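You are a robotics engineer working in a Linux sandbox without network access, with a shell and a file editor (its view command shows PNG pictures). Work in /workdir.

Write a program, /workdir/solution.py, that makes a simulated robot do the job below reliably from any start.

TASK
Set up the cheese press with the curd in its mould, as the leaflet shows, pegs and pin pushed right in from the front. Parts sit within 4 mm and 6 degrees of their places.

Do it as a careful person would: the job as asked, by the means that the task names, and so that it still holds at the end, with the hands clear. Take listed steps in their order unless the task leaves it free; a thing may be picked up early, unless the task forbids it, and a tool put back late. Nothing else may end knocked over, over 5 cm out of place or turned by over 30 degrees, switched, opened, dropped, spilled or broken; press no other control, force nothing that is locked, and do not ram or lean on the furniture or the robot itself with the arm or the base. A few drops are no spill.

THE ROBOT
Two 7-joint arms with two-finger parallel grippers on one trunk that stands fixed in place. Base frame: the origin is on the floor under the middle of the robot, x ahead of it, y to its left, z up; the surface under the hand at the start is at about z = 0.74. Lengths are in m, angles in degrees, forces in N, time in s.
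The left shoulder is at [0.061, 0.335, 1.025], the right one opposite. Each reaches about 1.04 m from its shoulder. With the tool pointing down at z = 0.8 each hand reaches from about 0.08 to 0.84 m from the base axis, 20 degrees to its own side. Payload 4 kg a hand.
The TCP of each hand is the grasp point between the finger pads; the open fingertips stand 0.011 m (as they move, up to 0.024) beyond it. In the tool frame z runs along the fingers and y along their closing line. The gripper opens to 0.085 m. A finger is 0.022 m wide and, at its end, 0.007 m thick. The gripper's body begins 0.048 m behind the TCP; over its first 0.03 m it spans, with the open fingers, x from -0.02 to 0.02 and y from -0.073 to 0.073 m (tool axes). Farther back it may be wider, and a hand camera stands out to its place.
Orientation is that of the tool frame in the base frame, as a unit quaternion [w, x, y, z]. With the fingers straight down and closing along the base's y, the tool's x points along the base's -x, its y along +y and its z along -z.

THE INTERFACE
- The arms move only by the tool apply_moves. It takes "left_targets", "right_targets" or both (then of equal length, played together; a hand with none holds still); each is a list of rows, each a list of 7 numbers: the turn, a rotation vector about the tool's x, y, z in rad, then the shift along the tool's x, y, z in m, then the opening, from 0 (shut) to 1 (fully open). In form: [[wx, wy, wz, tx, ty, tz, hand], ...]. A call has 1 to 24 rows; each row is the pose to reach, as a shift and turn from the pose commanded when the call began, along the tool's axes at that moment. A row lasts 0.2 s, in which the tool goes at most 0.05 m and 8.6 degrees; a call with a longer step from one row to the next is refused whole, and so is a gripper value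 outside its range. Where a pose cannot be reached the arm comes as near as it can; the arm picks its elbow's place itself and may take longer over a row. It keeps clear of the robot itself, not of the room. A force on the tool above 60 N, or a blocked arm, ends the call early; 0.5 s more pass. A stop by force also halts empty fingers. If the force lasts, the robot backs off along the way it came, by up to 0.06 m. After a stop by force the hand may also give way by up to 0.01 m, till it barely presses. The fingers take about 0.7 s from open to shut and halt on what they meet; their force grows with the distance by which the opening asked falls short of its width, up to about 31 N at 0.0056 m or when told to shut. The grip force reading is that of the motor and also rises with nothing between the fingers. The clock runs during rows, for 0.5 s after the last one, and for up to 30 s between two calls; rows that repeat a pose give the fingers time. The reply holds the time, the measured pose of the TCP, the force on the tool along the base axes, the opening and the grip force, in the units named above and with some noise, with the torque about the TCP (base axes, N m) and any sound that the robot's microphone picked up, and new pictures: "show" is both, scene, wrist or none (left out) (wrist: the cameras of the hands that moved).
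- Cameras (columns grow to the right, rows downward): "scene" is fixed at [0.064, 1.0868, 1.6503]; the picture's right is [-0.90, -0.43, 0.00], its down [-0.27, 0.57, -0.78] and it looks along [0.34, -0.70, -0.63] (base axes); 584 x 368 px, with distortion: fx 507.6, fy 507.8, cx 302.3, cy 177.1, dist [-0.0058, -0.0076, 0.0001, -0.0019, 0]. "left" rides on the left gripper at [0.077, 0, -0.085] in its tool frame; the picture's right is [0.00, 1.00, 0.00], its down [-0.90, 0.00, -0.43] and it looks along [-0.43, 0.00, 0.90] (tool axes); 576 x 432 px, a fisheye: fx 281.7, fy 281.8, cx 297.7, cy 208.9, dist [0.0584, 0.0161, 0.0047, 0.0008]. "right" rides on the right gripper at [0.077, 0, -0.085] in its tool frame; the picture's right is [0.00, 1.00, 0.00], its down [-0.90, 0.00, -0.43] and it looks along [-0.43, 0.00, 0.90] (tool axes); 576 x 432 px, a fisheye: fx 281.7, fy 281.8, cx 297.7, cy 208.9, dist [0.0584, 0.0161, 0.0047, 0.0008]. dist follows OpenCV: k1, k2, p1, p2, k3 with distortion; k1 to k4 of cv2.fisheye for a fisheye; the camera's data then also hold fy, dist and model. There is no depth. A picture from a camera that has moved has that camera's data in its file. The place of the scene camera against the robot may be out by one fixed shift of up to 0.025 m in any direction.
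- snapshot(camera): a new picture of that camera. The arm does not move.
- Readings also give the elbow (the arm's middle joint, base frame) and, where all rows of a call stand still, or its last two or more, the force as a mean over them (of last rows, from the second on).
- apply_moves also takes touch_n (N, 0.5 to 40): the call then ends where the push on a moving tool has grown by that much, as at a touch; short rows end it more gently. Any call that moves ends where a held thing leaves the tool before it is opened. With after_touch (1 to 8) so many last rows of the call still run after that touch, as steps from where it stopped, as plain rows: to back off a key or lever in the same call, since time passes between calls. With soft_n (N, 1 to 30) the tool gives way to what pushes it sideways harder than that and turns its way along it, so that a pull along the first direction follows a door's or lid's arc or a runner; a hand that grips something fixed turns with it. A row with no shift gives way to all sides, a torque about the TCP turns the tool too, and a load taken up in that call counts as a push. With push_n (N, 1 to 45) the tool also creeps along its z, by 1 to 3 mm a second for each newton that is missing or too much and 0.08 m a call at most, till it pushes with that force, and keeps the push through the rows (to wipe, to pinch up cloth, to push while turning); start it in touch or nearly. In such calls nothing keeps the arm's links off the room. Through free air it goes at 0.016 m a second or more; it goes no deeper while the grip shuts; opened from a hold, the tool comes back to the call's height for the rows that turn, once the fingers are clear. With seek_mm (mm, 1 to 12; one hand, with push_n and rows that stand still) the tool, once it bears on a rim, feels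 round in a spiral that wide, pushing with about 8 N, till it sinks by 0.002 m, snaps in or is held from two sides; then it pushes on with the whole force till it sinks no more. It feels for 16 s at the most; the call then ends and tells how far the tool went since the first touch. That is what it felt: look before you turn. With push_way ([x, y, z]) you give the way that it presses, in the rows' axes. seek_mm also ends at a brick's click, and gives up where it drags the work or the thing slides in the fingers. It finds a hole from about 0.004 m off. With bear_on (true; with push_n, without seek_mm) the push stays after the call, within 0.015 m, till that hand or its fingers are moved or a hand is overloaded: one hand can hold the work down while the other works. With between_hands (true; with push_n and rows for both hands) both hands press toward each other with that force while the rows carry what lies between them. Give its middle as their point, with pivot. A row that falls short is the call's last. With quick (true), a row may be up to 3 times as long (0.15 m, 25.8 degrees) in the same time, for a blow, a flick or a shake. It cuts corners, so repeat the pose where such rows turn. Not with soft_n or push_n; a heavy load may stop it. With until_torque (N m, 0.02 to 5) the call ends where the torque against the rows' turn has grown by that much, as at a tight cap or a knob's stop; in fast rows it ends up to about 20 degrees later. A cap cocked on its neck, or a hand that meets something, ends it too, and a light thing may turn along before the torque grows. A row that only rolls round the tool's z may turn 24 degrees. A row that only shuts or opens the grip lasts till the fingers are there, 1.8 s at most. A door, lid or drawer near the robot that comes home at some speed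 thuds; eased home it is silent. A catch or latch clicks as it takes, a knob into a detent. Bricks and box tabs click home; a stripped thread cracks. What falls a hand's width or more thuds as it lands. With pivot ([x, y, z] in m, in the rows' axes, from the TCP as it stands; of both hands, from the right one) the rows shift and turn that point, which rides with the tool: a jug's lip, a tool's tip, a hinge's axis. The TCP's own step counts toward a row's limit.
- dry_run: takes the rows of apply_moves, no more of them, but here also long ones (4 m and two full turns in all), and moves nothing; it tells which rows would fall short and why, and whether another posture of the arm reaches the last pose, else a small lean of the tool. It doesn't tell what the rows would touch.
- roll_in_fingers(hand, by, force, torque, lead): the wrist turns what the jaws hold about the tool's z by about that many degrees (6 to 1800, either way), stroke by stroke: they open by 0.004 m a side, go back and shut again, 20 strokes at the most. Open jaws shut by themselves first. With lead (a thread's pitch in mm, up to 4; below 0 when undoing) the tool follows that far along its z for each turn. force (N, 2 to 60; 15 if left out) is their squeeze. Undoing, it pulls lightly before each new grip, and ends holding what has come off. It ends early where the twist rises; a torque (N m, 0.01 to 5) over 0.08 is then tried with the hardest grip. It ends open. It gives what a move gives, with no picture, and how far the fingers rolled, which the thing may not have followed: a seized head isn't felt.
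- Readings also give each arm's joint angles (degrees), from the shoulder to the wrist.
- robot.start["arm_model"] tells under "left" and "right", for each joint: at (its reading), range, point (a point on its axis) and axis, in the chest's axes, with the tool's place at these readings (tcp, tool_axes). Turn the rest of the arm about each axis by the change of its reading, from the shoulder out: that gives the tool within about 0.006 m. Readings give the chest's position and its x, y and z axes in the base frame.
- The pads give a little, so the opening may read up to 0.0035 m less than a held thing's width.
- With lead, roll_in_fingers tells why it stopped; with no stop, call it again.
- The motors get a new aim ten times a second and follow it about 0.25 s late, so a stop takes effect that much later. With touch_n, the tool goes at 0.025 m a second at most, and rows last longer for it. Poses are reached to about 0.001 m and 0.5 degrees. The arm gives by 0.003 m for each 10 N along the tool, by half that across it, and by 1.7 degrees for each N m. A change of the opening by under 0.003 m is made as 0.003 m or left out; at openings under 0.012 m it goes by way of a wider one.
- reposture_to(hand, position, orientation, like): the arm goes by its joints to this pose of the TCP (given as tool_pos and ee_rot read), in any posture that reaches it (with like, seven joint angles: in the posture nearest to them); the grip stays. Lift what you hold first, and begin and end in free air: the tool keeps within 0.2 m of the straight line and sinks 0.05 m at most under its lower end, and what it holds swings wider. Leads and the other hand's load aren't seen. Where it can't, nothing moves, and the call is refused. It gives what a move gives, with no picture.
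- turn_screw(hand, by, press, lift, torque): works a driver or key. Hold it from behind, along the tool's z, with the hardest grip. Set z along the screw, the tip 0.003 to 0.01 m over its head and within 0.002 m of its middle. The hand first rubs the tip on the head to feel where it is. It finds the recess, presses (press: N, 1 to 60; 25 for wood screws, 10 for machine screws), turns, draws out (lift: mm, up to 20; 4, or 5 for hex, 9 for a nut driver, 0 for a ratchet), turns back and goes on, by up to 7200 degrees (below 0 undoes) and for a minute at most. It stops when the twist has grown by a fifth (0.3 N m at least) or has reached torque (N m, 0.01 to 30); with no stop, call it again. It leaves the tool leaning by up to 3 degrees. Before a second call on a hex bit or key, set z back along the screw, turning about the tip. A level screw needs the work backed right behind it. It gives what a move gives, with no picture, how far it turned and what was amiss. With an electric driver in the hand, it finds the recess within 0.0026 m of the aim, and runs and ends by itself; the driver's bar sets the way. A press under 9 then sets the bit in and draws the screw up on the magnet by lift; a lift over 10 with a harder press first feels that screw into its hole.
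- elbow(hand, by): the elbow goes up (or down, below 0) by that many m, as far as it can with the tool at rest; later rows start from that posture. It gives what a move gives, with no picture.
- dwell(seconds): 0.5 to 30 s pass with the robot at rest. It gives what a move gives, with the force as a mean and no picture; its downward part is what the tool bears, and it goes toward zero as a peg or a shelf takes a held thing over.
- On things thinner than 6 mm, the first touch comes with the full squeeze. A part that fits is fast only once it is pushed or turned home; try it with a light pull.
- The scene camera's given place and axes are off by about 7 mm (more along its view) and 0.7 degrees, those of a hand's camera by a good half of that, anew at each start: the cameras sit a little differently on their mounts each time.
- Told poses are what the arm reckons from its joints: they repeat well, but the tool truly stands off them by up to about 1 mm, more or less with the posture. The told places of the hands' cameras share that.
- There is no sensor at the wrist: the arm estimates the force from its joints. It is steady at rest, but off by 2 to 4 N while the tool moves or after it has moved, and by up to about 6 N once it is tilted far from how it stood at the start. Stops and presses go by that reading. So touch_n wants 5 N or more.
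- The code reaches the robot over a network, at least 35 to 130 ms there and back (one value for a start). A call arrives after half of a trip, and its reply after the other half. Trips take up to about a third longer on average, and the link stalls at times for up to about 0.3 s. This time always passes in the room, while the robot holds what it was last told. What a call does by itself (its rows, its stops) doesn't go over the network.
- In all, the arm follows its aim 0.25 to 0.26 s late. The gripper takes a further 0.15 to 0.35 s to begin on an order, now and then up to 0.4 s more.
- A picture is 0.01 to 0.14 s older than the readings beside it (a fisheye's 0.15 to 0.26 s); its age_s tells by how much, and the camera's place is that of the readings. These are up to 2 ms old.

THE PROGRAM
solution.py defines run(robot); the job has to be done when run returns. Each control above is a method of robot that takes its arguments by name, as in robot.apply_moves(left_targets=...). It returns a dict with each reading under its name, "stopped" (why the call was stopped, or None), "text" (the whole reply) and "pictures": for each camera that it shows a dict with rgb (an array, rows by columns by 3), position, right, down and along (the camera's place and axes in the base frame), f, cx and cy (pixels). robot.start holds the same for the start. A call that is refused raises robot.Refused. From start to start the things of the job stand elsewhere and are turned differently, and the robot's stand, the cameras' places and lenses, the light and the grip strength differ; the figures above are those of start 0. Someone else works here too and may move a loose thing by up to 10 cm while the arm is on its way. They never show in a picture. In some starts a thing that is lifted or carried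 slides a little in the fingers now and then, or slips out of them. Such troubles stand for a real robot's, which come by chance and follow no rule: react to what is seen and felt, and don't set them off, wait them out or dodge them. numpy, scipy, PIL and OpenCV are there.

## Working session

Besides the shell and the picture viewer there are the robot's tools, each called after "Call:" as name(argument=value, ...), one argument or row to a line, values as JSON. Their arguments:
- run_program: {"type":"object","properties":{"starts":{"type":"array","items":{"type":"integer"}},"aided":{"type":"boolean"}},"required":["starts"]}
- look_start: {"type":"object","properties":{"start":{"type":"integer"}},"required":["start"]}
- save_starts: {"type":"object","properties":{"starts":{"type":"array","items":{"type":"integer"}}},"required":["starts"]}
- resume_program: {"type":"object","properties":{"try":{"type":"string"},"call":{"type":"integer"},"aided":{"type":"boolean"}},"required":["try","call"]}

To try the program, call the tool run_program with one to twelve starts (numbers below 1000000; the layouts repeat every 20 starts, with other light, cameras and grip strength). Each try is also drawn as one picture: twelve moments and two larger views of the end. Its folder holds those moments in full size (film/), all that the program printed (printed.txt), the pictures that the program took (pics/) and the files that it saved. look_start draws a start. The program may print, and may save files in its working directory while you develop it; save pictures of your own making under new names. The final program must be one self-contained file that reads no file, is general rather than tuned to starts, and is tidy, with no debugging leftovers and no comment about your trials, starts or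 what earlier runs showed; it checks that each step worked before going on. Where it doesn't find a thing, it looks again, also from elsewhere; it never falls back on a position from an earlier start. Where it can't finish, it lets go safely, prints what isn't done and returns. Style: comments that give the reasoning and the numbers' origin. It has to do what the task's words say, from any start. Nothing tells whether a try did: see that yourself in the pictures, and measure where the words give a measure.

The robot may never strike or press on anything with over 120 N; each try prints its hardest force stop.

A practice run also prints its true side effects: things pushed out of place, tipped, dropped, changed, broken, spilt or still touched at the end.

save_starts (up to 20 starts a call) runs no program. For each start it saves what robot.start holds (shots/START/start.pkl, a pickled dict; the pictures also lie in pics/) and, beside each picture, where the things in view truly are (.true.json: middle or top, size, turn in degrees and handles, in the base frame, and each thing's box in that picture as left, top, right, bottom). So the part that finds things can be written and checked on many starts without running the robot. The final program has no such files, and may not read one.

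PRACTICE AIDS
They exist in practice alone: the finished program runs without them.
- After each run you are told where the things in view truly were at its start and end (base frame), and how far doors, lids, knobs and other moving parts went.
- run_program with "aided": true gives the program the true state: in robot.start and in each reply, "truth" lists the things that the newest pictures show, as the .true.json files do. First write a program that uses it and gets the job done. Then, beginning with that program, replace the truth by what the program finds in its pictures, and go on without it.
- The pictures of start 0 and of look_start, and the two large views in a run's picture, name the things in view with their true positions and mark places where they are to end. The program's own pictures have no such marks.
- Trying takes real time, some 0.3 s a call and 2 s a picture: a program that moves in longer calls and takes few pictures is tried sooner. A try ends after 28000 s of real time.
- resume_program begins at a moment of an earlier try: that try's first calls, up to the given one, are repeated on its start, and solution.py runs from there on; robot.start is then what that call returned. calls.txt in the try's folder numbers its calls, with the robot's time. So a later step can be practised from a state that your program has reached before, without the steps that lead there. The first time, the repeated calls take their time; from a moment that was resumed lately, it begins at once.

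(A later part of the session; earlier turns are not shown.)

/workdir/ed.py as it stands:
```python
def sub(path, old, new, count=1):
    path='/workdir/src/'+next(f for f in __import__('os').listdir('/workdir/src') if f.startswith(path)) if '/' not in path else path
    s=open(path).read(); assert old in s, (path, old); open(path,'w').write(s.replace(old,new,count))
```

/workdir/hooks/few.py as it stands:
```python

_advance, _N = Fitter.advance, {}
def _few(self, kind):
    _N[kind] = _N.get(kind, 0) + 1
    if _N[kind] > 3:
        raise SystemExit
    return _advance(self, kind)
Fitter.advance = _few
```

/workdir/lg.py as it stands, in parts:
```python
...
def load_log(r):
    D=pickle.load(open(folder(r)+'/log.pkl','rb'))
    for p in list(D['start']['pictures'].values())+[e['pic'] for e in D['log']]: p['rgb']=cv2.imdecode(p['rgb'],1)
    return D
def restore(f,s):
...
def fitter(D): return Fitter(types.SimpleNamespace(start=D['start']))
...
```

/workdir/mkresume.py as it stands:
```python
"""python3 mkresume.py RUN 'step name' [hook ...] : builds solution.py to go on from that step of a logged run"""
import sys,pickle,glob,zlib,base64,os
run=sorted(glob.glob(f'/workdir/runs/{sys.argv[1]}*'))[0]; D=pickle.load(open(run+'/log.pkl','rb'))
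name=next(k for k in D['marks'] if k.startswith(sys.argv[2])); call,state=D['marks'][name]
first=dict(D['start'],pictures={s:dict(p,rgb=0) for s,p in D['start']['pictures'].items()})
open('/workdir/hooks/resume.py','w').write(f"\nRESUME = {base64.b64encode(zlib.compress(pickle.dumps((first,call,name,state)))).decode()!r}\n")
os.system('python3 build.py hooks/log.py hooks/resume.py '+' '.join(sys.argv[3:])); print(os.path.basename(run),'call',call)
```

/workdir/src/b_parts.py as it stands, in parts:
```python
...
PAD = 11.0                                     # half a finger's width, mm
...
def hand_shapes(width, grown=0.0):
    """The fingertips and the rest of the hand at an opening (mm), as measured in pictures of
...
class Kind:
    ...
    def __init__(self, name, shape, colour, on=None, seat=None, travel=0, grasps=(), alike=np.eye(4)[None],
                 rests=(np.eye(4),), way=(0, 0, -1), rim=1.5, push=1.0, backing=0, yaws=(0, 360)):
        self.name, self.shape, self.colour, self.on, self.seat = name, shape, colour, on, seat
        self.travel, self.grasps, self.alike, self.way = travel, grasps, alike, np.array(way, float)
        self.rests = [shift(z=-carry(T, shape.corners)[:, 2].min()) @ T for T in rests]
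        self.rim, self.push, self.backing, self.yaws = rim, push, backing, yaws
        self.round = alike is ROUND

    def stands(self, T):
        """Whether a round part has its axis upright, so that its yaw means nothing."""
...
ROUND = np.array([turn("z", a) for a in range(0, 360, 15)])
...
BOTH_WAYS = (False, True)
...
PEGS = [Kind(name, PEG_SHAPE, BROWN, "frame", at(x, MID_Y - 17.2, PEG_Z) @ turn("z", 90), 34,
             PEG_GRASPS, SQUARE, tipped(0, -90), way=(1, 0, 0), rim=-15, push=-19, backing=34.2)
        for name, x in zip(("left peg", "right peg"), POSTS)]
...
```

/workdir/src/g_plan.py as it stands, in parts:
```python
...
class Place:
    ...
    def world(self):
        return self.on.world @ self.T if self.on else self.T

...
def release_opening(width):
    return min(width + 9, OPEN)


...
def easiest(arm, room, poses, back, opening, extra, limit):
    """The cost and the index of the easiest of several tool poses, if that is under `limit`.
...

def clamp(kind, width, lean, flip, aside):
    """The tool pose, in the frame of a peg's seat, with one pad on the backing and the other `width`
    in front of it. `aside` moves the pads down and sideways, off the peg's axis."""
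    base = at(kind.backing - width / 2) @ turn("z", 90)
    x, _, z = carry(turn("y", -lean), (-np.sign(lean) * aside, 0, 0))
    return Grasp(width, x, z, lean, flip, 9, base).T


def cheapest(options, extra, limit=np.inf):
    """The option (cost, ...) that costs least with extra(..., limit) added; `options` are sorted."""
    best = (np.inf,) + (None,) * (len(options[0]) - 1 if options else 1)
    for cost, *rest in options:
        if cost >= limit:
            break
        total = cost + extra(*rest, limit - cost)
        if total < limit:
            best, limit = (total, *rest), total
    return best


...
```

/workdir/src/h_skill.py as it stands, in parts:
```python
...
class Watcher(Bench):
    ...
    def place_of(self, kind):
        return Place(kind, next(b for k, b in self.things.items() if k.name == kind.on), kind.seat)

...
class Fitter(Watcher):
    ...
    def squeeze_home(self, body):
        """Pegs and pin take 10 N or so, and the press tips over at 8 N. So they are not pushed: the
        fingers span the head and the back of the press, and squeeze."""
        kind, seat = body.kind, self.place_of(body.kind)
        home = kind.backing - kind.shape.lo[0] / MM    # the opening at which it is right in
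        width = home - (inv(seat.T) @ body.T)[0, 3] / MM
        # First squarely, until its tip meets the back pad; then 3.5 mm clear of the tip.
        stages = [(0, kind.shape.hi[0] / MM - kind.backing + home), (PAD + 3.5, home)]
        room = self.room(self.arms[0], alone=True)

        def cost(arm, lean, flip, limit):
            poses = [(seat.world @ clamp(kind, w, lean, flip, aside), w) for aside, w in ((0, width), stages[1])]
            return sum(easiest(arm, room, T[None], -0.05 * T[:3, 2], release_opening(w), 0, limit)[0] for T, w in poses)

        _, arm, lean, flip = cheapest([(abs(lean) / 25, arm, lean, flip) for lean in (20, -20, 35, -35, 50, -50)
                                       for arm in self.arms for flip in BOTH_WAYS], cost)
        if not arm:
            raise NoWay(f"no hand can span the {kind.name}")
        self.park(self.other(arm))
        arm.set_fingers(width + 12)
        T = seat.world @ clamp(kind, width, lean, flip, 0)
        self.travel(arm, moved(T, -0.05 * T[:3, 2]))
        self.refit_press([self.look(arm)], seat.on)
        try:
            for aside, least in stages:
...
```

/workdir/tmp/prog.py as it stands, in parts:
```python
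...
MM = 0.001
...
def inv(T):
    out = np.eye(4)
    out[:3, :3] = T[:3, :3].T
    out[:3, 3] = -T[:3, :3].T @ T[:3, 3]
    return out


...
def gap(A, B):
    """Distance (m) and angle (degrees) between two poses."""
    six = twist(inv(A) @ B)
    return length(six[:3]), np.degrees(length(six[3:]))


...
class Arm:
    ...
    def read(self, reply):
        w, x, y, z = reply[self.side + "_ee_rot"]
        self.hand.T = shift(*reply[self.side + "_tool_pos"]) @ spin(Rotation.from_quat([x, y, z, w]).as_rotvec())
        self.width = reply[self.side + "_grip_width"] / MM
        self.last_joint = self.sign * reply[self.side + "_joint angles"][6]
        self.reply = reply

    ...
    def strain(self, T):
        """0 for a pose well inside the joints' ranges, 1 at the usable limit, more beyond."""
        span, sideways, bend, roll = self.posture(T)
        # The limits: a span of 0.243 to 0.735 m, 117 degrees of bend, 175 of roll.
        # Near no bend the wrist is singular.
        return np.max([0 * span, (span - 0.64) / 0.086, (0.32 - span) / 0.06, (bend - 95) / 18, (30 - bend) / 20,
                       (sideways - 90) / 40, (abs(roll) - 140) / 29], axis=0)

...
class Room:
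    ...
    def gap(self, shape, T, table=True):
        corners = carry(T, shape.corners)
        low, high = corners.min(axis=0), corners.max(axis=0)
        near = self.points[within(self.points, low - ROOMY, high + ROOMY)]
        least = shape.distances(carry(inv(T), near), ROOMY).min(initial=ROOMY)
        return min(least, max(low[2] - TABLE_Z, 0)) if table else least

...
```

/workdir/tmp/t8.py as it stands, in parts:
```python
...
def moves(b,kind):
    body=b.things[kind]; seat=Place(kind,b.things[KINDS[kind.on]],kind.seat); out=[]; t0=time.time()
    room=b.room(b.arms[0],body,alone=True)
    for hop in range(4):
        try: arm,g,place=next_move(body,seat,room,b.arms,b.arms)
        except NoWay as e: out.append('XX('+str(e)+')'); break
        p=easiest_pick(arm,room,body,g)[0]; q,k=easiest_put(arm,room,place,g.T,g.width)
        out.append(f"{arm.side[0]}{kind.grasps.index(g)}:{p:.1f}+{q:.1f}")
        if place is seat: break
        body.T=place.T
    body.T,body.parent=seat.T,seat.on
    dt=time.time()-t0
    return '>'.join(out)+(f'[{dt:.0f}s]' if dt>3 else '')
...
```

```bash
cd /workdir && cat src/c_sight.py src/d_find.py; cat off.py ed.py | head -60
```

```text
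# ---------------------------------------------------------------- seeing

class Body:
    """A thing with a pose: in the base frame, or on a parent (the frame, or a hand)."""

    def __init__(self, shape=None, T=np.eye(4), parent=None, kind=None):
        self.shape, self.T, self.parent, self.kind = shape, T, parent, kind

    @property
    def world(self):
        return self.parent.world @ self.T if self.parent else self.T

    def attach(self, parent):
        self.T = inv(parent.world) @ self.world if parent else self.world
        self.parent = parent

    def chain(self):
        return [self] + (self.parent.chain() if self.parent else [])


COARSE = 4                                     # px


class View:
    """One picture of a hand's fisheye camera."""

    def __init__(self, picture, arm):
        self.rgb = np.asarray(picture["rgb"])
        self.focal, self.centre = np.float32([[picture["f"], picture["fy"]], [picture["cx"], picture["cy"]]])
        self.dist = np.float32(picture["dist"])
        self.hand, self.mount = arm.hand, arm.mount
        self.fingers = [Body(shape, parent=arm.hand) for shape in hand_shapes(round(arm.width), 1.0)]
        # The camera's axes are told with one more digit than the tool's quaternion.
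        axes = Rotation.from_matrix(np.c_[picture["right"], picture["down"], picture["along"]]).as_matrix()
        self.tool = arm.hand.T.copy()
        self.tool[:3, :3] = axes @ MOUNT[:3, :3].T
        # Colour counts for more than brightness: shading moves an edge, a change of hue doesn't.
        image = self.rgb.astype(np.float32)
        grey = image.mean(axis=2, keepdims=True)
        self.image = cv2.GaussianBlur(grey + 1.5 * (image - grey), (0, 0), 0.6)

    @cached_property
    def gradients(self):
        soft = cv2.GaussianBlur(self.image, (0, 0), 1.2)
        return cv2.Sobel(soft, -1, 1, 0) / 8, cv2.Sobel(soft, -1, 0, 1) / 8

    def pose_of(self, body):
        """A body's pose in the camera frame; None stands for the base frame."""
        if body is None:
            return inv(self.tool @ self.mount.T)
        if body is self.hand:
            return inv(self.mount.T)
        return self.pose_of(body.parent) @ body.T

    def bend(self, angle):
        """OpenCV's fisheye law: the radius in the picture for an angle off the axis."""
        (k1, k2, k3, k4), square = self.dist, angle * angle
        return angle * (1 + square * (k1 + square * (k2 + square * (k3 + square * k4))))

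    def project(self, points):
        x, y, z = np.moveaxis(points, -1, 0)
        r = np.sqrt(x * x + y * y) + 1e-9
        scale = self.bend(np.arctan2(r, z)) / r
        return np.stack([x * scale * self.focal[0] + self.centre[0], y * scale * self.focal[1] + self.centre[1]], -1)

    @cached_property
    def rays(self):
        """The directions through a coarse grid of pixels, COARSE apart."""
        v, u = np.mgrid[:self.rgb.shape[0]:COARSE, :self.rgb.shape[1]:COARSE] + (COARSE - 1) / 2
        bent = (np.c_[u.ravel(), v.ravel()] - self.centre) / self.focal
        angles = np.linspace(0, 1.5, 100)
        angle = np.interp(length(bent), self.bend(angles), angles)
        return np.c_[unit(bent) * np.sin(angle)[:, None], np.cos(angle)]

    def open_rays(self, others):
        """Which of the rays meet neither the fingers nor any of `others`."""
        free = self.inside(self.project(self.rays), 0)
        for body in [*self.fingers, *others]:
            T = self.pose_of(body)
            free[free] = np.isinf(body.shape.hit(inv(T)[:3, 3], self.rays[free] @ T[:3, :3]))
        return free

    @cached_property
    def tints(self):
        """Each pixel's lightness, redness and yellowness, as logarithms against the table's grey
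        (that takes out the light, the exposure and the colour cast), and the contrast round it."""
        logs = np.log(cv2.GaussianBlur(self.rgb, (0, 0), 0.8).astype(np.float32) + 8)
        camera = inv(self.pose_of(None))
        rays = self.rays @ camera[:3, :3].T
        spots = camera[:3, 3] + rays * (TABLE_Z - camera[2, 3]) / np.minimum(rays[:, 2:], -1e-6)
        on_table = self.open_rays([]) & (abs(spots[:, 0] - 0.6) < 0.33) & (abs(spots[:, 1]) < 0.6)
        axes = np.float32([[1 / 3, 1, 0], [1 / 3, -1, 1], [1 / 3, 0, -1]])
        tints = logs @ axes
        samples = tints[::COARSE, ::COARSE].reshape(-1, 3)[on_table | (on_table.sum() < 50)]
        samples = samples[::len(samples) // 400 + 1]
        # The table is the commonest colour that is nearly neutral.
        crowd = (length((samples[:, None] - samples) / (0.15, 0.04, 0.04)) < 1).sum(axis=1)
        tints -= samples[(crowd * np.exp(-(samples[:, 1:] ** 2).sum(axis=1) / 0.2 ** 2)).argmax()]
        relief = abs(tints[..., 0] - cv2.GaussianBlur(tints[..., 0], (0, 0), 3))
        return [*cv2.split(tints), cv2.GaussianBlur(relief, (0, 0), 1.5)]

    def likeness(self, colour, where=slice(None)):
        """From 0 to 1 for each pixel: whether its tints lie in the colour's ranges."""
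        margins = [np.minimum(tint[where] - low, high - tint[where]) / softness
                   for tint, (low, high), softness in zip(self.tints, colour, (0.15, 0.04, 0.06, 0.04))]
        return np.clip(np.min(margins, axis=0) + 0.5, 0, 1)

    def inside(self, pixels, border=4):
        size = np.array(self.rgb.shape[1::-1])
        in_circle = length((pixels - self.centre) / self.focal) < 1.18
        return in_circle & within(pixels, (border, border), size - 1 - border)

    def unhidden(self, points, others, fingers=True):
        """Which of the points (camera frame) show in the picture."""
        shown = self.inside(self.project(points)) & (points[:, 2] > 0.02)
        for body in [*others, *self.fingers * fingers]:
            back = inv(self.pose_of(body))
            shown[shown] = ~body.shape.hides(back[:3, 3], carry(back, points[shown]))
        return shown

    def shown(self, body, others):
        """The share of a body that lies in the picture and isn't hidden by anything else."""
        skin = body.shape.skin[::len(body.shape.skin) // 60 + 1]
        return self.unhidden(carry(self.pose_of(body), skin), [b for b in others if b is not body]).mean()

    def edges_of(self, body, others):
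        """A body's visible edge samples: camera-frame points, their pixels and their normals."""
        T = self.pose_of(body)
        points, tangents = body.shape.outline(inv(T)[:3, 3])
        points, tangents = carry(T, points), tangents @ T[:3, :3].T
        keep = length(np.cross(unit(points), tangents)) > 0.3    # not seen end-on
        keep[keep] = self.unhidden(points[keep], [body] + [b for b in others if b is not body],
                                   fingers=body.shape is not PADS)
        points, tangents = points[keep], tangents[keep]
        pixels = self.project(points)
        along = unit(self.project(points + 1e-4 * tangents) - pixels)
        return points, pixels, np.c_[-along[:, 1], along[:, 0]]

    def search(self, pixels, normals, reach):
        """The offset (px) along each normal to the likeliest edge, and that edge's contrast."""
        steps = np.arange(-reach - 1, reach + 1.01, 0.5)
        along = np.c_[-normals[:, 1], normals[:, 0]]
        profile = 0
        for side in (-1.2, 0, 1.2):
            where = (pixels[:, None] + steps[:, None] * normals[:, None] + side * along[:, None]).astype(np.float32)
            profile = profile + cv2.remap(self.image, where, None, cv2.INTER_CUBIC, borderMode=cv2.BORDER_REPLICATE)
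        slope = length(profile[:, 2:] - profile[:, :-2]) / (3 * np.sqrt(3))
        middle, steps = slope[:, 1:-1], steps[2:-2]
        peaks = (middle > slope[:, :-2]) & (middle >= slope[:, 2:])
        score = peaks * np.sqrt(middle) * np.exp(-0.5 * (steps / (0.6 * reach)) ** 2)
        i, j = np.arange(len(pixels)), score.argmax(axis=1)
        a, b, c = slope[i, j], slope[i, j + 1], slope[i, j + 2]
        found = score[i, j] > 0
        offset = steps[j] + 0.25 * (a - c) / np.minimum(a - 2 * b + c, -1e-6)
        return np.where(found, offset, reach), b * found


def spread(x, y, z, about_x=0.0, about_y=0.0, about_z=0.0):
    """How far a pose may be off along (mm) and about (degrees) its own axes."""
    return np.diag(np.r_[np.array([x, y, z]) * MM, np.radians([about_x, about_y, about_z])])


def spread_in(axes, body_pose, doubt):
    """A spread that is given in other axes (the tool's, the table's), for use on a body."""
    R = body_pose[:3, :3].T @ axes[:3, :3]
    return np.kron(np.eye(2), R) @ doubt


def lock_on(views, body, span, others=()):
    """Tries thousands of poses within `span` of the present one and keeps the one with most edge
    under its outline. This gets `fit` past the parallel edges on which it could settle."""
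    outlines = [(view, *view.edges_of(body, others)) for view in views]
    chance, best = np.random.default_rng(0), np.zeros((1, 6))
    for share, count in ((1, 4000), (0.2, 1200), (0.05, 400)):
        moves = np.resize(best, (count, 6)) + share * chance.uniform(-1, 1, (count, 6)) @ span.T
        moves = np.vstack([best, moves])
        turns = Rotation.from_rotvec(moves[:, 3:]).as_matrix()
        scores = np.zeros(len(moves))
        for view, points, _, normals in outlines:
            if len(points):
                T, few = view.pose_of(body), slice(None, None, len(points) // 120 + 1)
                moved = (np.float32(T[:3, :3] @ turns) @ np.float32(carry(inv(T), points[few]).T)
                         + np.float32(carry(T, moves[:, :3]))[..., None])
                pixels = view.project(moved.transpose(0, 2, 1))
                across = sum(cv2.remap(g, pixels, None, cv2.INTER_LINEAR) * n[:, None]
                             for g, n in zip(view.gradients, np.float32(normals[few].T)))
                scores += np.sqrt(np.minimum(length(across), 30)).mean(axis=1) * len(points)
        best = moves[np.argsort(-scores, kind="stable")[:count // 130]]
    body.T = body.T @ untwist(best[0])


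def fit(sightings, loose, others=(), reaches=(5, 4, 3, 2, 2), priors=None):
    """Moves the `loose` bodies ({body: spread}) until the models' edges lie on the pictures' edges.

    `sightings` are (view, body) pairs; `others` may hide them. Gauss-Newton steps with a
    shrinking search range (px); a body's starting pose, or its entry in `priors`, is its prior."""
    bodies = list(loose)
    priors = {b: (priors or {}).get(b, b.T) for b in bodies}
    state = {b: np.linalg.lstsq(loose[b], twist(inv(priors[b]) @ b.T), rcond=1e-6)[0] for b in bodies}
    for reach in reaches:
        H, g = np.eye(6 * len(bodies)), -np.concatenate([state[b] for b in bodies])
        for view, body in sightings:
            points, pixels, normals = view.edges_of(body, others)
            if len(points) < 3:
                continue
            offset, contrast = view.search(pixels, normals, reach)
            pull = np.stack([((view.project(points + 1e-5 * e) - pixels) * normals).sum(axis=1) / 1e-5
                             for e in np.eye(3)], axis=1)
            J = np.zeros((len(points), len(g)))
            for k, b in enumerate(bodies):
                if b is view.mount:
                    J[:, 6 * k:6 * k + 6] = -np.c_[pull, np.cross(points, pull)] @ loose[b]
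                elif b in body.chain():
                    T = view.pose_of(b)
                    local = pull @ T[:3, :3]
                    J[:, 6 * k:6 * k + 6] = np.c_[local, np.cross(carry(inv(T), points), local)] @ loose[b]
            # Neighbouring samples share their errors, so each counts as if the picture were 1.3 px
            # in doubt and the model 0.5 mm.
            doubt = 1.3 ** 2 + (0.5 * MM * length(pull)) ** 2
            weight = np.clip(contrast / 7, 0, 1) ** 2 / (1 + (offset / (0.35 * reach)) ** 2) ** 2 / doubt
            H += J.T @ (J * weight[:, None])
            g += J.T @ (weight * offset)
        step = np.linalg.solve(H, g).reshape(-1, 6)
        for b, change in zip(bodies, step):
            state[b] = state[b] + change
            b.T = priors[b] @ untwist(loose[b] @ state[b])


def support(views, body, others=()):
    """The share of a body's visible edges that the pictures show where the model has them."""
    hits = []
    for view in views:
        _, pixels, normals = view.edges_of(body, others)
        if len(pixels):
            offset, contrast = view.search(pixels, normals, 2)
            hits.append(np.clip(contrast / 6, 0, 1) ** 2 * np.exp(-0.5 * (offset / 0.7) ** 2))
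    return np.concatenate(hits).sum() / (sum(map(len, hits)) + 10) if hits else 0.0


def refit(views, body, near, far, others):
    """Fits a body that should lie within the spread `near` of its pose, and returns its support.
    If a pose up to `far` off matches clearly better, the body has moved and gets that one."""
    sightings, start = [(view, body) for view in views], body.T
    fit(sightings, {body: near}, others, (6, 4, 3, 2, 2))
    stayed, score = body.T, support(views, body, others)
    if far is not None and score < 0.7:
        body.T = start
        lock_on(views, body, far, others)
        fit(sightings, {body: near + far / 5}, others)
        if support(views, body, others) < score + 0.1:
            body.T = stayed
    return support(views, body, others)


# ---------------------------------------------------------------- finding things on the table

TABLE_AREA = np.array([(0.14, -0.78), (1.0, 0.78)])    # corners (x, y) of the area that is searched
SURE = 0.4             # edge support: a true match has 0.5 to 0.9, a chance one stays under 0.35


def guesses(views, kind, rest, others, area, count):
    """Likely poses of a part that lies on the table in a given way.

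    The pictures' likeness to its colour is mapped onto level planes, and the part's slices
    at these heights are matched against the maps at every turn."""
    skin = carry(rest, kind.shape.skin)
    middle = np.r_[(skin[:, :2].min(axis=0) + skin[:, :2].max(axis=0)) / 2, 0]
    skin = skin - middle
    cell = np.clip(np.ptp(skin[:, :2], axis=0).min() / 8, 2 * MM, 5 * MM)
    xs, ys = np.meshgrid(*[np.arange(low, high, cell) for low, high in area.T], indexing="ij")
    masks = [cv2.resize(view.open_rays(others).astype(np.float32).reshape(-1, view.rgb.shape[1] // COARSE),
                        view.rgb.shape[1::-1]) for view in views]
    images = [np.dstack([view.likeness(kind.colour) * mask, mask]) for view, mask in zip(views, masks)]
    levels = (skin[:, 2] + MM) // (36 * MM)
    slices = [skin[levels == level] for level in np.unique(levels)]
    maps = []
    for points in slices:
        plane = np.dstack([xs, ys, np.full(xs.shape, TABLE_Z + points[:, 2].mean())])
        total = sum(cv2.remap(image, view.project(np.float32(carry(view.pose_of(None), plane))), None,
                              cv2.INTER_LINEAR) for view, image in zip(views, images))
        maps.append(total[..., 0] / (total[..., 1] + 0.2))

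    half = int(length(skin[:, :2]).max() / cell) + 6
    bins = (np.arange(-half, half + 2) - 0.5) * cell
    peaks = []
    for yaw in [0] if kind.stands(rest) else range(*kind.yaws, 5 if half > 25 else 10):
        score = 0
        for k, (points, likeness) in enumerate(zip(slices, maps)):
            kernel = np.histogram2d(*carry(turn("z", yaw), points)[:, :2].T, bins)[0].astype(np.float32) / len(skin)
            if k == 0:                                 # round its foot, the colour has to end
                solid = cv2.dilate((kernel > 0).astype(np.float32), np.ones((3, 3)))
                ring = cv2.dilate(solid, np.ones((7, 7))) - solid
                kernel -= 0.7 * kernel.sum() * ring / ring.sum()
            score = score + cv2.filter2D(likeness, -1, kernel, borderType=cv2.BORDER_CONSTANT)
        tops = np.flatnonzero((score == cv2.dilate(score, np.ones((7, 7)))) & (score > 0.04))
        peaks += [(score.flat[i], xs.flat[i], ys.flat[i], yaw) for i in tops[np.argsort(-score.flat[tops])[:count]]]
    kept = []
    for score, x, y, yaw in sorted(peaks, reverse=True):
        if all(np.hypot(x - a, y - b) > 5 * cell or abs((yaw - c + 180) % 360 - 180) > 25 for _, a, b, c in kept):
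            kept.append((score, x, y, yaw))
            if len(kept) == count:
                break
    return [shift(x, y, TABLE_Z) @ turn("z", yaw) @ shift(*-middle) @ rest
            for score, x, y, yaw in kept if score > 0.4 * kept[0][0]]


def paint(views, body, others, colour=None):
    """The share of a body's visible surface that has its own colour, or the one given."""
    skin, values = body.shape.skin[::len(body.shape.skin) // 200 + 1], [np.zeros(3)]
    for view in views:
        points = carry(view.pose_of(body), skin)
        u, v = view.project(points[view.unhidden(points, [body, *others])]).round().astype(int).T
        values.append(view.likeness(colour or body.kind.colour, (v, u)))
    return np.concatenate(values).mean()


def clashes(body, others):
    """Whether a good part of a body lies inside another one, as when one peg is found twice."""
    skin = carry(body.world, body.shape.skin)
    return any((b.shape.distances(carry(inv(b.world), skin), 2 * MM) < MM).mean() > 0.4 for b in others)


def on_table(body, slide, turning, lift=0.0):
    """The spread of a thing that rests on the table (mm, degrees, mm)."""
    turning = 0 if body.kind.stands(body.world) else turning
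    return spread_in(np.eye(4), body.world, spread(slide, slide, lift, 0, 0, turning))


def seeing(views, body, others):
    """The nearest few pictures that show a fair part of a body."""
    views = [v for v in views if v.shown(body, others) > 0.3]
    return sorted(views, key=lambda v: length(carry(v.pose_of(body), body.shape.middle)))[:5]


def find(views, kind, others, area=TABLE_AREA, rests=None):
    """The part as a body lying on the table, or None if nothing in the pictures matches it well."""
    best, best_score, size = None, 0, kind.shape.radius / MM
    for rest in rests or kind.rests[:1]:
        for T in guesses(views, kind, rest, others, area, 3 if kind.round else 6):
            body = Body(kind.shape, T, None, kind)
            seen = seeing(views, body, others)
            lock_on(seen, body, on_table(body, 7 + size / 12, min(25, 1200 / size)), others)
            lift = 3 if kind is CURD else 0.5          # the curd may lie on the saucer
            fit([(v, body) for v in seen], {body: on_table(body, 3, 3, lift)}, others, (4, 3, 2, 2))
            edges, colour = support(seen, body, others), paint(seen, body, others)
            if edges > SURE and colour > 0.25 and edges * colour ** 0.3 > best_score and not clashes(body, others):
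                best, best_score = body, edges * colour ** 0.3
    return best
"""offline access to saved views"""
import pickle,glob,re,types,sys,time
import numpy as np, cv2
np.set_printoptions(precision=4,suppress=True,linewidth=200)
def source():
    return ''.join(open(f).read() for f in sorted(glob.glob('/workdir/src/*.py')))
open('/workdir/tmp/prog.py','w').write(source()); sys.path.insert(0,'/workdir/tmp')
import prog as P
def survey_file(n):
    return sorted(glob.glob(f'/workdir/runs/0*_start{n}/survey.pkl'))[-1]
def load(n):
    L=pickle.load(open(survey_file(n) if isinstance(n,int) else n,'rb'))
    robot=types.SimpleNamespace(start=L[0][2])
    arms={s:P.Arm(robot,s) for s in P.HANDS}; views=[]; truth={}
    for s,p,r in L:
        arms[s].read(r); views.append(P.View(p,arms[s]))
        for t in r.get('truth',[]): truth[(t['name'],tuple(t['centre']))]=t
    return arms,views,list(truth.values())
def grid(ims,cols,out):
    ims=list(ims)
    while len(ims)%cols: ims.append(np.zeros_like(ims[0]))
    cv2.imwrite(out,np.vstack([np.hstack(ims[r:r+cols]) for r in range(0,len(ims),cols)]))
def overlay(view,bodies,others=(),scale=2,cols=None):
    im=cv2.resize(view.rgb[:,:,::-1],None,fx=scale,fy=scale,interpolation=cv2.INTER_CUBIC)
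    for k,b in enumerate(bodies):
        _,uv,_=view.edges_of(b,others)
        for p in (uv+0.5)*scale-0.5: cv2.circle(im,(int(round(p[0])),int(round(p[1]))),0 if scale<3 else 1,cols[k] if cols else (0,255,0),-1)
    return im
NAMES={'cheese press frame':'frame','whey cup':'whey cup','drip pan':'drip pan','cheese mould':'mould','mould liner':'liner','curd round':'curd','mould follower':'follower','guide bar':'guide bar','locking peg':'left peg','plunger':'plunger','press lever':'lever','pivot pin':'pivot pin','large press weight':'large weight','small press weight':'small weight','curd saucer':'saucer','leaflet':'leaflet'}
KINDS={k.name:k for k in [P.FRAME,P.SAUCER,P.LEAFLET]+P.STEPS}
def true_pose(t):
    n=NAMES[t['name']]; x,y,z=t['centre']; T=P.shift(x,y,t['foot_top_z'][0])@P.turn('z',t['yaw'])
    if n=='drip pan': T=T@P.at(y=14.5)
    if n=='lever': T=T@P.at(x=-139.5)
    if n=='guide bar': T=T@P.at(z=8)
    if n=='left peg': T=T@P.turn('z',90)@P.at(-8.5,0,6.8)
    if n=='pivot pin': T=T@P.turn('z',90)@P.at(-9.2,0,6.6)
    if n=='plunger': T=T@P.at(z=82)@P.turn('x',180)
    if n=='leaflet': T=T@P.at(y=-96.5)
    return KINDS[n],T
def sub(path, old, new, count=1):
    path='/workdir/src/'+next(f for f in __import__('os').listdir('/workdir/src') if f.startswith(path)) if '/' not in path else path
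    s=open(path).read(); assert old in s, (path, old); open(path,'w').write(s.replace(old,new,count))
```

```bash
cd /workdir && export OMP_NUM_THREADS=1 OPENBLAS_NUM_THREADS=1 PYTHONPATH=$PYTHONPATH:/workdir && cat > tmp/q1.py <<'E'
from lg import *
D=load_log('036'); f=fitter(D); restore(f,D['end'])
kind=PEGS[0]; body=f.things[kind]; seat=f.place_of(kind)
home = kind.backing - kind.shape.lo[0] / MM
width = home - (inv(seat.T) @ body.T)[0, 3] / MM
print(home,width, seat.world[:3,3])
for but in ((),(body,)):
  room=f.room(f.arms[0],*but,alone=True)
  for lean in (20,-20,35,-35,50,-50):
    for flip in (False,True):
        out=[]
        for aside,w in ((0,width),(PAD+3.5,home)):
            T=seat.world@clamp(kind,w,lean,flip,aside)
            tips,rest=hand_shapes(round(release_opening(w)))
            out.append(f"strain {f.arms[0].strain(T):.2f} {f.arms[1].strain(T):.2f} tips {room.gap(tips,T,False)*1e3:.1f} rest {room.gap(rest,T)*1e3:.1f}")
        print(lean,flip,*out,sep=' | ')
E
python3 tmp/q1.py; cat runs/035*/printed.txt | tail -20
```

```text
53.900000000000006 77.1454745927615 [0.549  0.1463 0.9198]
20 | False | strain 0.00 0.05 tips 3.9 rest 0.0 | strain 0.00 0.06 tips 0.0 rest 9.4
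20 | True | strain 0.00 0.05 tips 3.9 rest 0.0 | strain 0.00 0.06 tips 0.0 rest 9.4
-20 | False | strain 0.00 1.70 tips 3.9 rest 0.0 | strain 0.00 1.93 tips 0.0 rest 9.4
-20 | True | strain 0.00 1.70 tips 3.9 rest 0.0 | strain 0.00 1.93 tips 0.0 rest 9.4
35 | False | strain 0.00 0.00 tips 3.9 rest 4.0 | strain 0.08 0.00 tips 0.0 rest 0.0
35 | True | strain 0.00 0.00 tips 3.9 rest 6.6 | strain 0.08 0.00 tips 0.0 rest 14.4
-35 | False | strain 0.00 2.25 tips 3.9 rest 6.6 | strain 0.00 2.47 tips 0.0 rest 18.4
-35 | True | strain 0.00 2.25 tips 3.9 rest 6.6 | strain 0.00 2.47 tips 0.0 rest 18.4
50 | False | strain 0.46 0.00 tips 3.9 rest 0.0 | strain 0.60 0.00 tips 0.0 rest 0.0
50 | True | strain 0.46 0.00 tips 3.9 rest 14.0 | strain 0.60 0.00 tips 0.0 rest 2.1
-50 | False | strain 0.00 2.72 tips 3.9 rest 16.5 | strain 0.00 2.92 tips 0.0 rest 18.5
-50 | True | strain 0.00 2.72 tips 3.9 rest 16.5 | strain 0.00 2.92 tips 0.0 rest 18.5
20 | False | strain 0.00 0.05 tips 4.4 rest 0.0 | strain 0.00 0.06 tips 5.0 rest 9.4
20 | True | strain 0.00 0.05 tips 4.4 rest 0.0 | strain 0.00 0.06 tips 5.0 rest 9.4
-20 | False | strain 0.00 1.70 tips 4.4 rest 0.0 | strain 0.00 1.93 tips 5.0 rest 9.4
-20 | True | strain 0.00 1.70 tips 4.4 rest 0.0 | strain 0.00 1.93 tips 5.0 rest 9.4
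35 | False | strain 0.00 0.00 tips 4.4 rest 4.0 | strain 0.08 0.00 tips 5.0 rest 0.0
35 | True | strain 0.00 0.00 tips 4.4 rest 6.6 | strain 0.08 0.00 tips 5.0 rest 14.4
-35 | False | strain 0.00 2.25 tips 4.4 rest 6.6 | strain 0.00 2.47 tips 5.0 rest 18.4
-35 | True | strain 0.00 2.25 tips 4.4 rest 6.6 | strain 0.00 2.47 tips 5.0 rest 18.4
50 | False | strain 0.46 0.00 tips 4.4 rest 0.0 | strain 0.60 0.00 tips 4.5 rest 0.0
50 | True | strain 0.46 0.00 tips 4.4 rest 14.0 | strain 0.60 0.00 tips 4.5 rest 2.1
-50 | False | strain 0.00 2.72 tips 4.4 rest 16.5 | strain 0.00 2.92 tips 4.5 rest 18.5
-50 | True | strain 0.00 2.72 tips 4.4 rest 16.5 | strain 0.00 2.92 tips 4.6 rest 18.5

[left peg c198 L0] l2 in-NOT:21.6 0.7410958092968897 (-21.9 0.1 -0.3 0 1.1 -0.1)
squeeze left 35 180 0.35 0.009458156260330992 75.80375160573882
ask 71.8 w 74.7 g 5.5 F [-3.4, 0.1, 0.3] []
ask 70.7 w 74.1 g 5.3 F [-4.6, 0.2, 1.3] []
ask 70.1 w 73.6 g 6.6 F [-4.9, 0.3, 1.0] []
ask 69.6 w 73.1 g 7.1 F [-3.3, 0.2, 0.4] []
ask 69.1 w 73.1 g 7.4 F [-3.3, 0.2, 0.5] []
ask 69.1 w 73.1 g 7.4 F [-3.3, 0.2, 0.3] []
ask 69.1 w 73.1 g 7.6 F [-3.3, 0.2, 0.4] []
ask 69.1 w 73.1 g 7.3 F [-3.3, 0.2, 0.4] []
ask 69.1 w 73.1 g 7.4 F [-3.3, 0.2, 0.3] []
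ask 69.1 w 73.1 g 7.0 F [-3.2, 0.1, 0.3] []
ask 64.1 w 68.8 g 9.9 F [1.3, -1.2, 1.7] []
ask 59.8 w 64.4 g 9.8 F [0.3, -1.8, 1.7] []

[end call 249 264s]
```

```bash
cd /workdir && export OMP_NUM_THREADS=1 OPENBLAS_NUM_THREADS=1 PYTHONPATH=$PYTHONPATH:/workdir && cat > tmp/e.py <<'E'
from ed import sub
sub('g','''def cheapest(options''','''def easiest_clamp(seat, width, room, arms):
    """The arm, lean and flip for squeezing a peg home from an opening of `width`."""
    kind = seat.kind

    def cost(arm, lean, flip, limit):
        poses = [(seat.world @ clamp(kind, w, lean, flip, aside), w) for aside, w in ((0, width), (ASIDE, kind.span))]
        return sum(easiest(arm, room, T[None], -0.05 * T[:3, 2], release_opening(w), 0, limit)[0] for T, w in poses)

    return cheapest([(abs(lean) / 25, arm, lean, flip) for lean in (5, -5, 20, -20, 35, -35, 50, -50)
                     for arm in arms for flip in BOTH_WAYS], cost)


def cheapest(options''')
sub('g','''def clamp(kind''','''ASIDE = PAD + 3.5      # mm: a pad this far off a peg's axis still meets its head, but not its tip


def clamp(kind''')
sub('b','''        self.round = alike is ROUND
''','''        self.round = alike is ROUND
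        self.span = backing - shape.lo[0] / MM         # from the backing to the end of the head, once it is home
''')
sub('h','''        home = kind.backing - kind.shape.lo[0] / MM    # the opening at which it is right in
        width = home - (inv(seat.T) @ body.T)[0, 3] / MM
        # First squarely, until its tip meets the back pad; then 3.5 mm clear of the tip.
        stages = [(0, kind.shape.hi[0] / MM - kind.backing + home), (PAD + 3.5, home)]
        room = self.room(self.arms[0], alone=True)

        def cost(arm, lean, flip, limit):
            poses = [(seat.world @ clamp(kind, w, lean, flip, aside), w) for aside, w in ((0, width), stages[1])]
            return sum(easiest(arm, room, T[None], -0.05 * T[:3, 2], release_opening(w), 0, limit)[0] for T, w in poses)

        _, arm, lean, flip = cheapest([(abs(lean) / 25, arm, lean, flip) for lean in (20, -20, 35, -35, 50, -50)
                                       for arm in self.arms for flip in BOTH_WAYS], cost)
''','''        width = kind.span - (inv(seat.T) @ body.T)[0, 3] / MM
        # First squarely, until its tip meets the back pad; then beside the tip.
        stages = (0, np.ptp(kind.shape.corners[:, 0]) / MM), (ASIDE, kind.span)
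        _, arm, lean, flip = easiest_clamp(seat, width, self.room(self.arms[0], body, alone=True), self.arms)
''')
s=open('tmp/t8.py').read()
if 'easiest_clamp' not in s:
    s=s.replace("    body.T,body.parent=seat.T,seat.on\n","    if kind.backing:\n        c,arm,lean,flip=easiest_clamp(seat,kind.span-kind.push+3,room,b.arms); out.append(f'SQ{arm.side[0]}{lean},{flip:d}:{c:.1f}' if arm else 'SQXX')\n    body.T,body.parent=seat.T,seat.on\n")
    open('tmp/t8.py','w').write(s)
E
python3 tmp/e.py && python3 mkresume.py 034 left hooks/few.py && (timeout 500 python3 tmp/t8.py 0 1 2 3 4 5 6 7 8 9 > tmp/o1.txt & timeout 500 python3 tmp/t8.py 10 11 12 13 14 15 16 17 18 19 > tmp/o2.txt; wait; cat tmp/o1.txt tmp/o2.txt | sed 's/cup .* bar [^ ]*//')
```

```text
solution.py 1874 lines
034_start1 call 198
 0  peg l2:1.3+0.6>SQl-50,0:5.1 peg l2:0.6+0.6>SQl5,0:3.3 plun r0:0.2+0.1>r8:0.1+0.1 leve l0:0.2+0.3 pin l2:0.3+2.1>SQl-5,0:3.3 lar r0:0.0+0.1 sma r0:0.1+1.5
 1  peg l2:1.3+0.7>SQl-50,0:5.1 peg l2:0.7+0.6>SQr5,0:3.3 plun r0:0.2+0.2>r11:0.2+0.1 leve l0:0.5+0.5 pin l4:2.5+1.9>SQl5,0:3.3 lar r0:0.0+0.2 sma r0:0.1+1.6
 2  peg l2:1.0+0.6>SQl-50,1:5.1 peg l2:0.4+0.6>SQr5,1:3.3 plun r3:0.1+0.1>l9:0.1+0.1 leve r0:0.7+0.6 pin XX(no hand can get at the pivot pin)>SQl-5,1:3.3 lar r0:0.0+0.1 sma r1:0.0+1.6
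 3  peg l2:0.9+1.6>SQl-50,1:5.1 peg l2:0.3+0.6>SQl-5,1:3.4 plun r0:0.1+0.2>r11:0.1+0.1 leve l0:0.1+1.0 pin l3:1.3+2.0>SQl-5,1:3.3 lar r2:0.1+0.1 sma r2:0.1+1.5
 4  peg l2:0.9+0.6>SQl-50,0:5.1 peg l2:0.8+0.6>SQr5,0:3.3 plun r3:0.2+0.1>l11:0.1+0.1 leve r0:0.6+0.3 pin l5:0.8+1.5>SQr5,0:3.3 lar r0:0.1+0.1 sma r0:0.0+1.5
 5  peg l1:0.9+1.8>SQl-50,1:5.1 peg l1:0.8+1.4>SQl-5,1:3.3 plun l0:0.1+0.2>r9:0.2+0.1 leve l0:0.3+0.3 pin r1:2.4+3.0>SQl5,1:3.3 lar r0:0.5+0.1 sma l2:0.0+1.5
 6  peg l2:0.9+1.8>SQl-50,1:5.1 peg l2:0.3+0.6>SQl5,1:3.3 plun l3:0.2+0.1>r11:0.1+0.1 leve r2:1.2+0.2 pin l2:2.2+2.3>SQl5,1:3.3 lar r0:0.0+0.1 sma r0:0.2+1.5
 7  peg l1:1.0+1.4>SQl-50,1:5.1 peg l2:0.4+0.6>SQl-5,0:3.3 plun l3:0.2+0.3>r11:0.1+0.1 leve l0:0.2+0.3 pin r6:1.1+0.1>l1:0.0+2.2>SQl-5,0:3.3 lar r1:0.0+0.1 sma l2:0.0+1.5
 8  peg l1:1.3+1.4>SQl-50,1:5.1 peg l2:0.3+0.6>SQl5,1:3.3 plun l0:0.1+0.2>l9:0.2+0.1 leve l0:0.3+0.2 pin l2:1.9+2.1>SQl5,1:3.3 lar r0:0.0+0.1 sma l2:0.0+1.5
 9  peg l2:0.9+0.4>SQr-50,0:5.0 peg l1:0.8+1.3>SQl5,0:3.0 plun l3:0.2+0.1>r11:0.1+0.2 leve l0:1.9+0.8 pin l2:2.7+2.2>SQl-5,0:2.9 lar r3:0.2+0.1 sma r3:0.1+1.7
10  peg l2:1.1+3.3>SQl35,1:6.2 peg l2:0.4+0.4>SQl5,1:3.0 plun l0:0.1+0.2>r11:0.2+0.1 leve l0:0.9+0.4 pin XX(no hand can get at the pivot pin's place)>SQl20,1:3.6 lar l0:0.0+0.0 sma r1:0.0+1.7
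11  peg l2:0.9+2.3>SQl-50,1:5.1 peg l2:0.3+0.6>SQl-5,1:3.3 plun r3:0.1+0.1>l9:0.1+0.1 leve l0:0.2+0.2 pin l3:0.1+2.2>SQl5,1:3.3 lar r0:0.0+0.3 sma r0:0.0+1.8
12  peg XX(no hand can get at the left peg)>SQl-50,1:5.1 peg l2:0.3+0.6>SQl5,1:3.3 plun l0:0.1+0.2>l9:0.2+0.1 leve r0:0.2+0.3 pin r7:0.6+0.8>r1:0.1+2.2>SQl-5,1:3.3 lar r0:0.0+0.1 sma r0:0.0+1.5
13  peg r0:0.9+4.3>SQl35,1:5.0 peg r0:1.2+2.1>SQr-5,1:3.0 plun r3:0.1+0.3>l11:0.1+0.1 leve l0:0.6+1.6 pin r0:0.6+4.9>SQr20,1:3.6 lar l0:0.3+0.0 sma r0:0.0+1.5
14  peg l2:0.9+0.6>SQl-50,1:5.1 peg l2:0.3+0.6>SQr5,1:3.3 plun l0:0.1+0.2>l9:0.2+0.1 leve l0:0.3+0.9 pin l4:0.7+1.9>SQl-5,1:3.3 lar r1:0.0+0.2 sma r0:0.0+1.5
15  peg l2:0.9+0.6>SQl-50,1:5.1 peg l1:0.3+1.4>SQl5,0:3.3 plun l0:0.2+0.2>l9:0.2+0.1 leve r0:0.2+0.3 pin l2:0.5+2.1>SQl-5,0:3.3 lar l2:0.0+0.1 sma r0:0.0+1.5
16  peg l1:1.7+1.3>SQl-50,0:5.0 peg l2:0.3+0.2>r2:0.2+0.8>SQl-5,0:3.0 plun l0:0.1+0.2>l11:0.2+0.2 leve r4:0.2+0.5 pin r0:3.0+2.1>SQl-5,0:3.0 lar l3:0.1+0.1 sma r3:0.1+3.0
17  peg l2:1.2+0.6>SQl-50,1:5.2 peg l2:0.6+0.6>SQl5,0:3.3 plun l0:0.1+0.2>r11:0.2+0.1 leve l0:0.2+0.3 pin r7:0.7+0.8>l1:0.1+2.2>SQl5,0:3.2[3s] lar r1:0.0+0.1 sma r1:0.0+1.6
18  peg l2:3.2+0.6>SQl-50,1:5.1 peg l2:0.3+0.6>SQl5,0:3.3 plun l0:0.1+0.2>l9:0.2+0.1 leve r0:0.4+0.3 pin l2:0.7+2.1>SQl5,0:3.3 lar r0:0.0+0.1 sma r0:0.0+1.5
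19  peg l2:0.3+1.6>SQl-50,0:5.1 peg l2:0.3+0.6>SQl5,0:3.3 plun r3:0.2+0.2>r11:0.2+0.1 leve r2:0.2+0.4 pin l2:1.8+2.2>SQl5,0:3.3 lar r0:0.0+0.3 sma r0:0.0+1.7
```

Call:
resume_program(
  try="034_start1",
  call=198,
)

```text
start 1: the program ran to its end; ended at 817 s after 259 calls; force stops 0; side effects: none; picture: runs/037_start1/film.png
truly, at the start (base frame, m): cheese press frame middle [0.536, 0.017, 0.858], turned -89.0 degrees; whey cup middle [0.631, 0.275, 0.755], turned -14.0 degrees; drip pan middle [0.502, 0.503, 0.748], turned -127.0 degrees; cheese mould middle [0.669, 0.383, 0.765], turned -143.0 degrees; mould liner middle [0.398, 0.309, 0.769], turned -48.0 degrees; curd round middle [0.72, 0.147, 0.757], turned 126.0 degrees; mould follower middle [0.604, -0.247, 0.757], turned -95.0 degrees; guide bar middle [0.445, -0.276, 0.748], turned 92.0 degrees; locking peg middle [0.519, -0.213, 0.747], turned -103.0 degrees; locking peg middle [0.523, -0.31, 0.747], turned -102.0 degrees; plunger middle [0.665, -0.349, 0.781], turned -56.0 degrees; press lever middle [0.335, -0.252, 0.772], turned -93.0 degrees; pivot pin middle [0.543, -0.347, 0.747], turned -89.0 degrees; large press weight middle [0.554, -0.409, 0.748], turned 25.0 degrees; small press weight middle [0.699, -0.216, 0.747], turned -124.0 degrees; curd saucer middle [0.52, 0.255, 0.744], turned -90.0 degrees
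truly, at the end (base frame, m): cheese press frame middle [0.536, 0.017, 0.858], turned -89.0 degrees; whey cup middle [0.476, 0.071, 0.775], turned -88.0 degrees; drip pan middle [0.554, 0.073, 0.802], turned -89.0 degrees; cheese mould middle [0.569, 0.074, 0.823], turned -98.0 degrees; mould liner middle [0.57, 0.074, 0.831], turned -47.0 degrees; mould follower middle [0.57, 0.074, 0.857], turned -125.0 degrees; guide bar middle [0.568, 0.072, 0.908], turned 91.0 degrees; locking peg middle [0.559, -0.003, 0.919], turned -89.0 degrees; locking peg middle [0.557, 0.147, 0.919], turned -89.0 degrees; plunger middle [0.569, 0.072, 0.91], turned 121.0 degrees; press lever middle [0.569, 0.005, 0.981], turned -89.0 degrees; pivot pin middle [0.536, 0.22, 0.753], turned -103.0 degrees; large press weight middle [0.554, -0.409, 0.748], turned 25.0 degrees; small press weight middle [0.699, -0.216, 0.747], turned -124.0 degrees; curd saucer middle [0.52, 0.255, 0.744], turned -90.0 degrees

[left peg c198 L0] l2 L2SLID(-0.1 0 -1.4 -0.2 0.1 0)0.68 in-NOT:28.4 in:23.0 seen(-23.1 0.3 0.5 0 0 0.1)0.65/0.77 seen(-0.1 0.2 -0.3 0 -0.7 -0.2)0.56/0.38 
[right peg c253 L14] l2 in:21.9 seen(-23.3 -0.2 -0.4 0 0 -0.4)0.61/0.72 seen(-0.6 0.2 -0.3 0 -0.4 -0.6)0.72/0.41 
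[plunger c298 L25] r3 Trying again: the right arm has no clear way.
in:-0.1 seen(-0.1 1.0 0.3 -0.8 0 0.1)0.59/0.81 r11 in:-0.4 seen(0 -0.1 -0.2 0.2 0 0)0.64/0.88 
[lever c354 L39] l0 in:0.5 seen(1.6 0.3 3.0 2.2 3.4 -0.1)0.74/0.89 seen(0.5 -0.1 0.7 0.7 1.1 0)0.68/0.76 
[pivot pin c386 L48] l4 L50hold(0 0 0 0 0 0)0.38 L52hold(0 0 0 0 0 0)0.43 L53hold(0.1 0 0 0 0 0)0.29 L54SLID(0.8 0 -2.9 0 6.6 0)0.50 in-NOT:40.6 L57hold(0 0 0 0 0.1 0)0.43 L58SLID(2.4 0 -5.1 0.1 3.6 0)0.51 in-NOT:43.6 L59SLID(-0.2 0 0.3 -0.3 -2.4 0)0.55 L60hold(0 0 0 0 0 0)0.44 L61hold(0 0 0 0 0 0)0.44 in-NOT:36.6 L62hold(0 0 0 0 0 0)0.42 L63hold(0 0 0 0 0 0)0.41 L64hold(0 0 0 0 0 0)0.41 in-NOT:36.2 in:31.5 seen-NOT(-15.5 -2.9 -0.6 0 -3.8 -4.1)0.45/0.01 seen-NOT(-20.1 -0.3 -0.2 0 0.1 0.1)0.19/0.00 Trying again: the pivot pin isn't where it was put.
seen-NOT(-15.3 0.7 -0.6 0 -0.1 -0.1)0.21/0.00 Trying again: no hand can get at the pivot pin.

[end call 457 681s]
```

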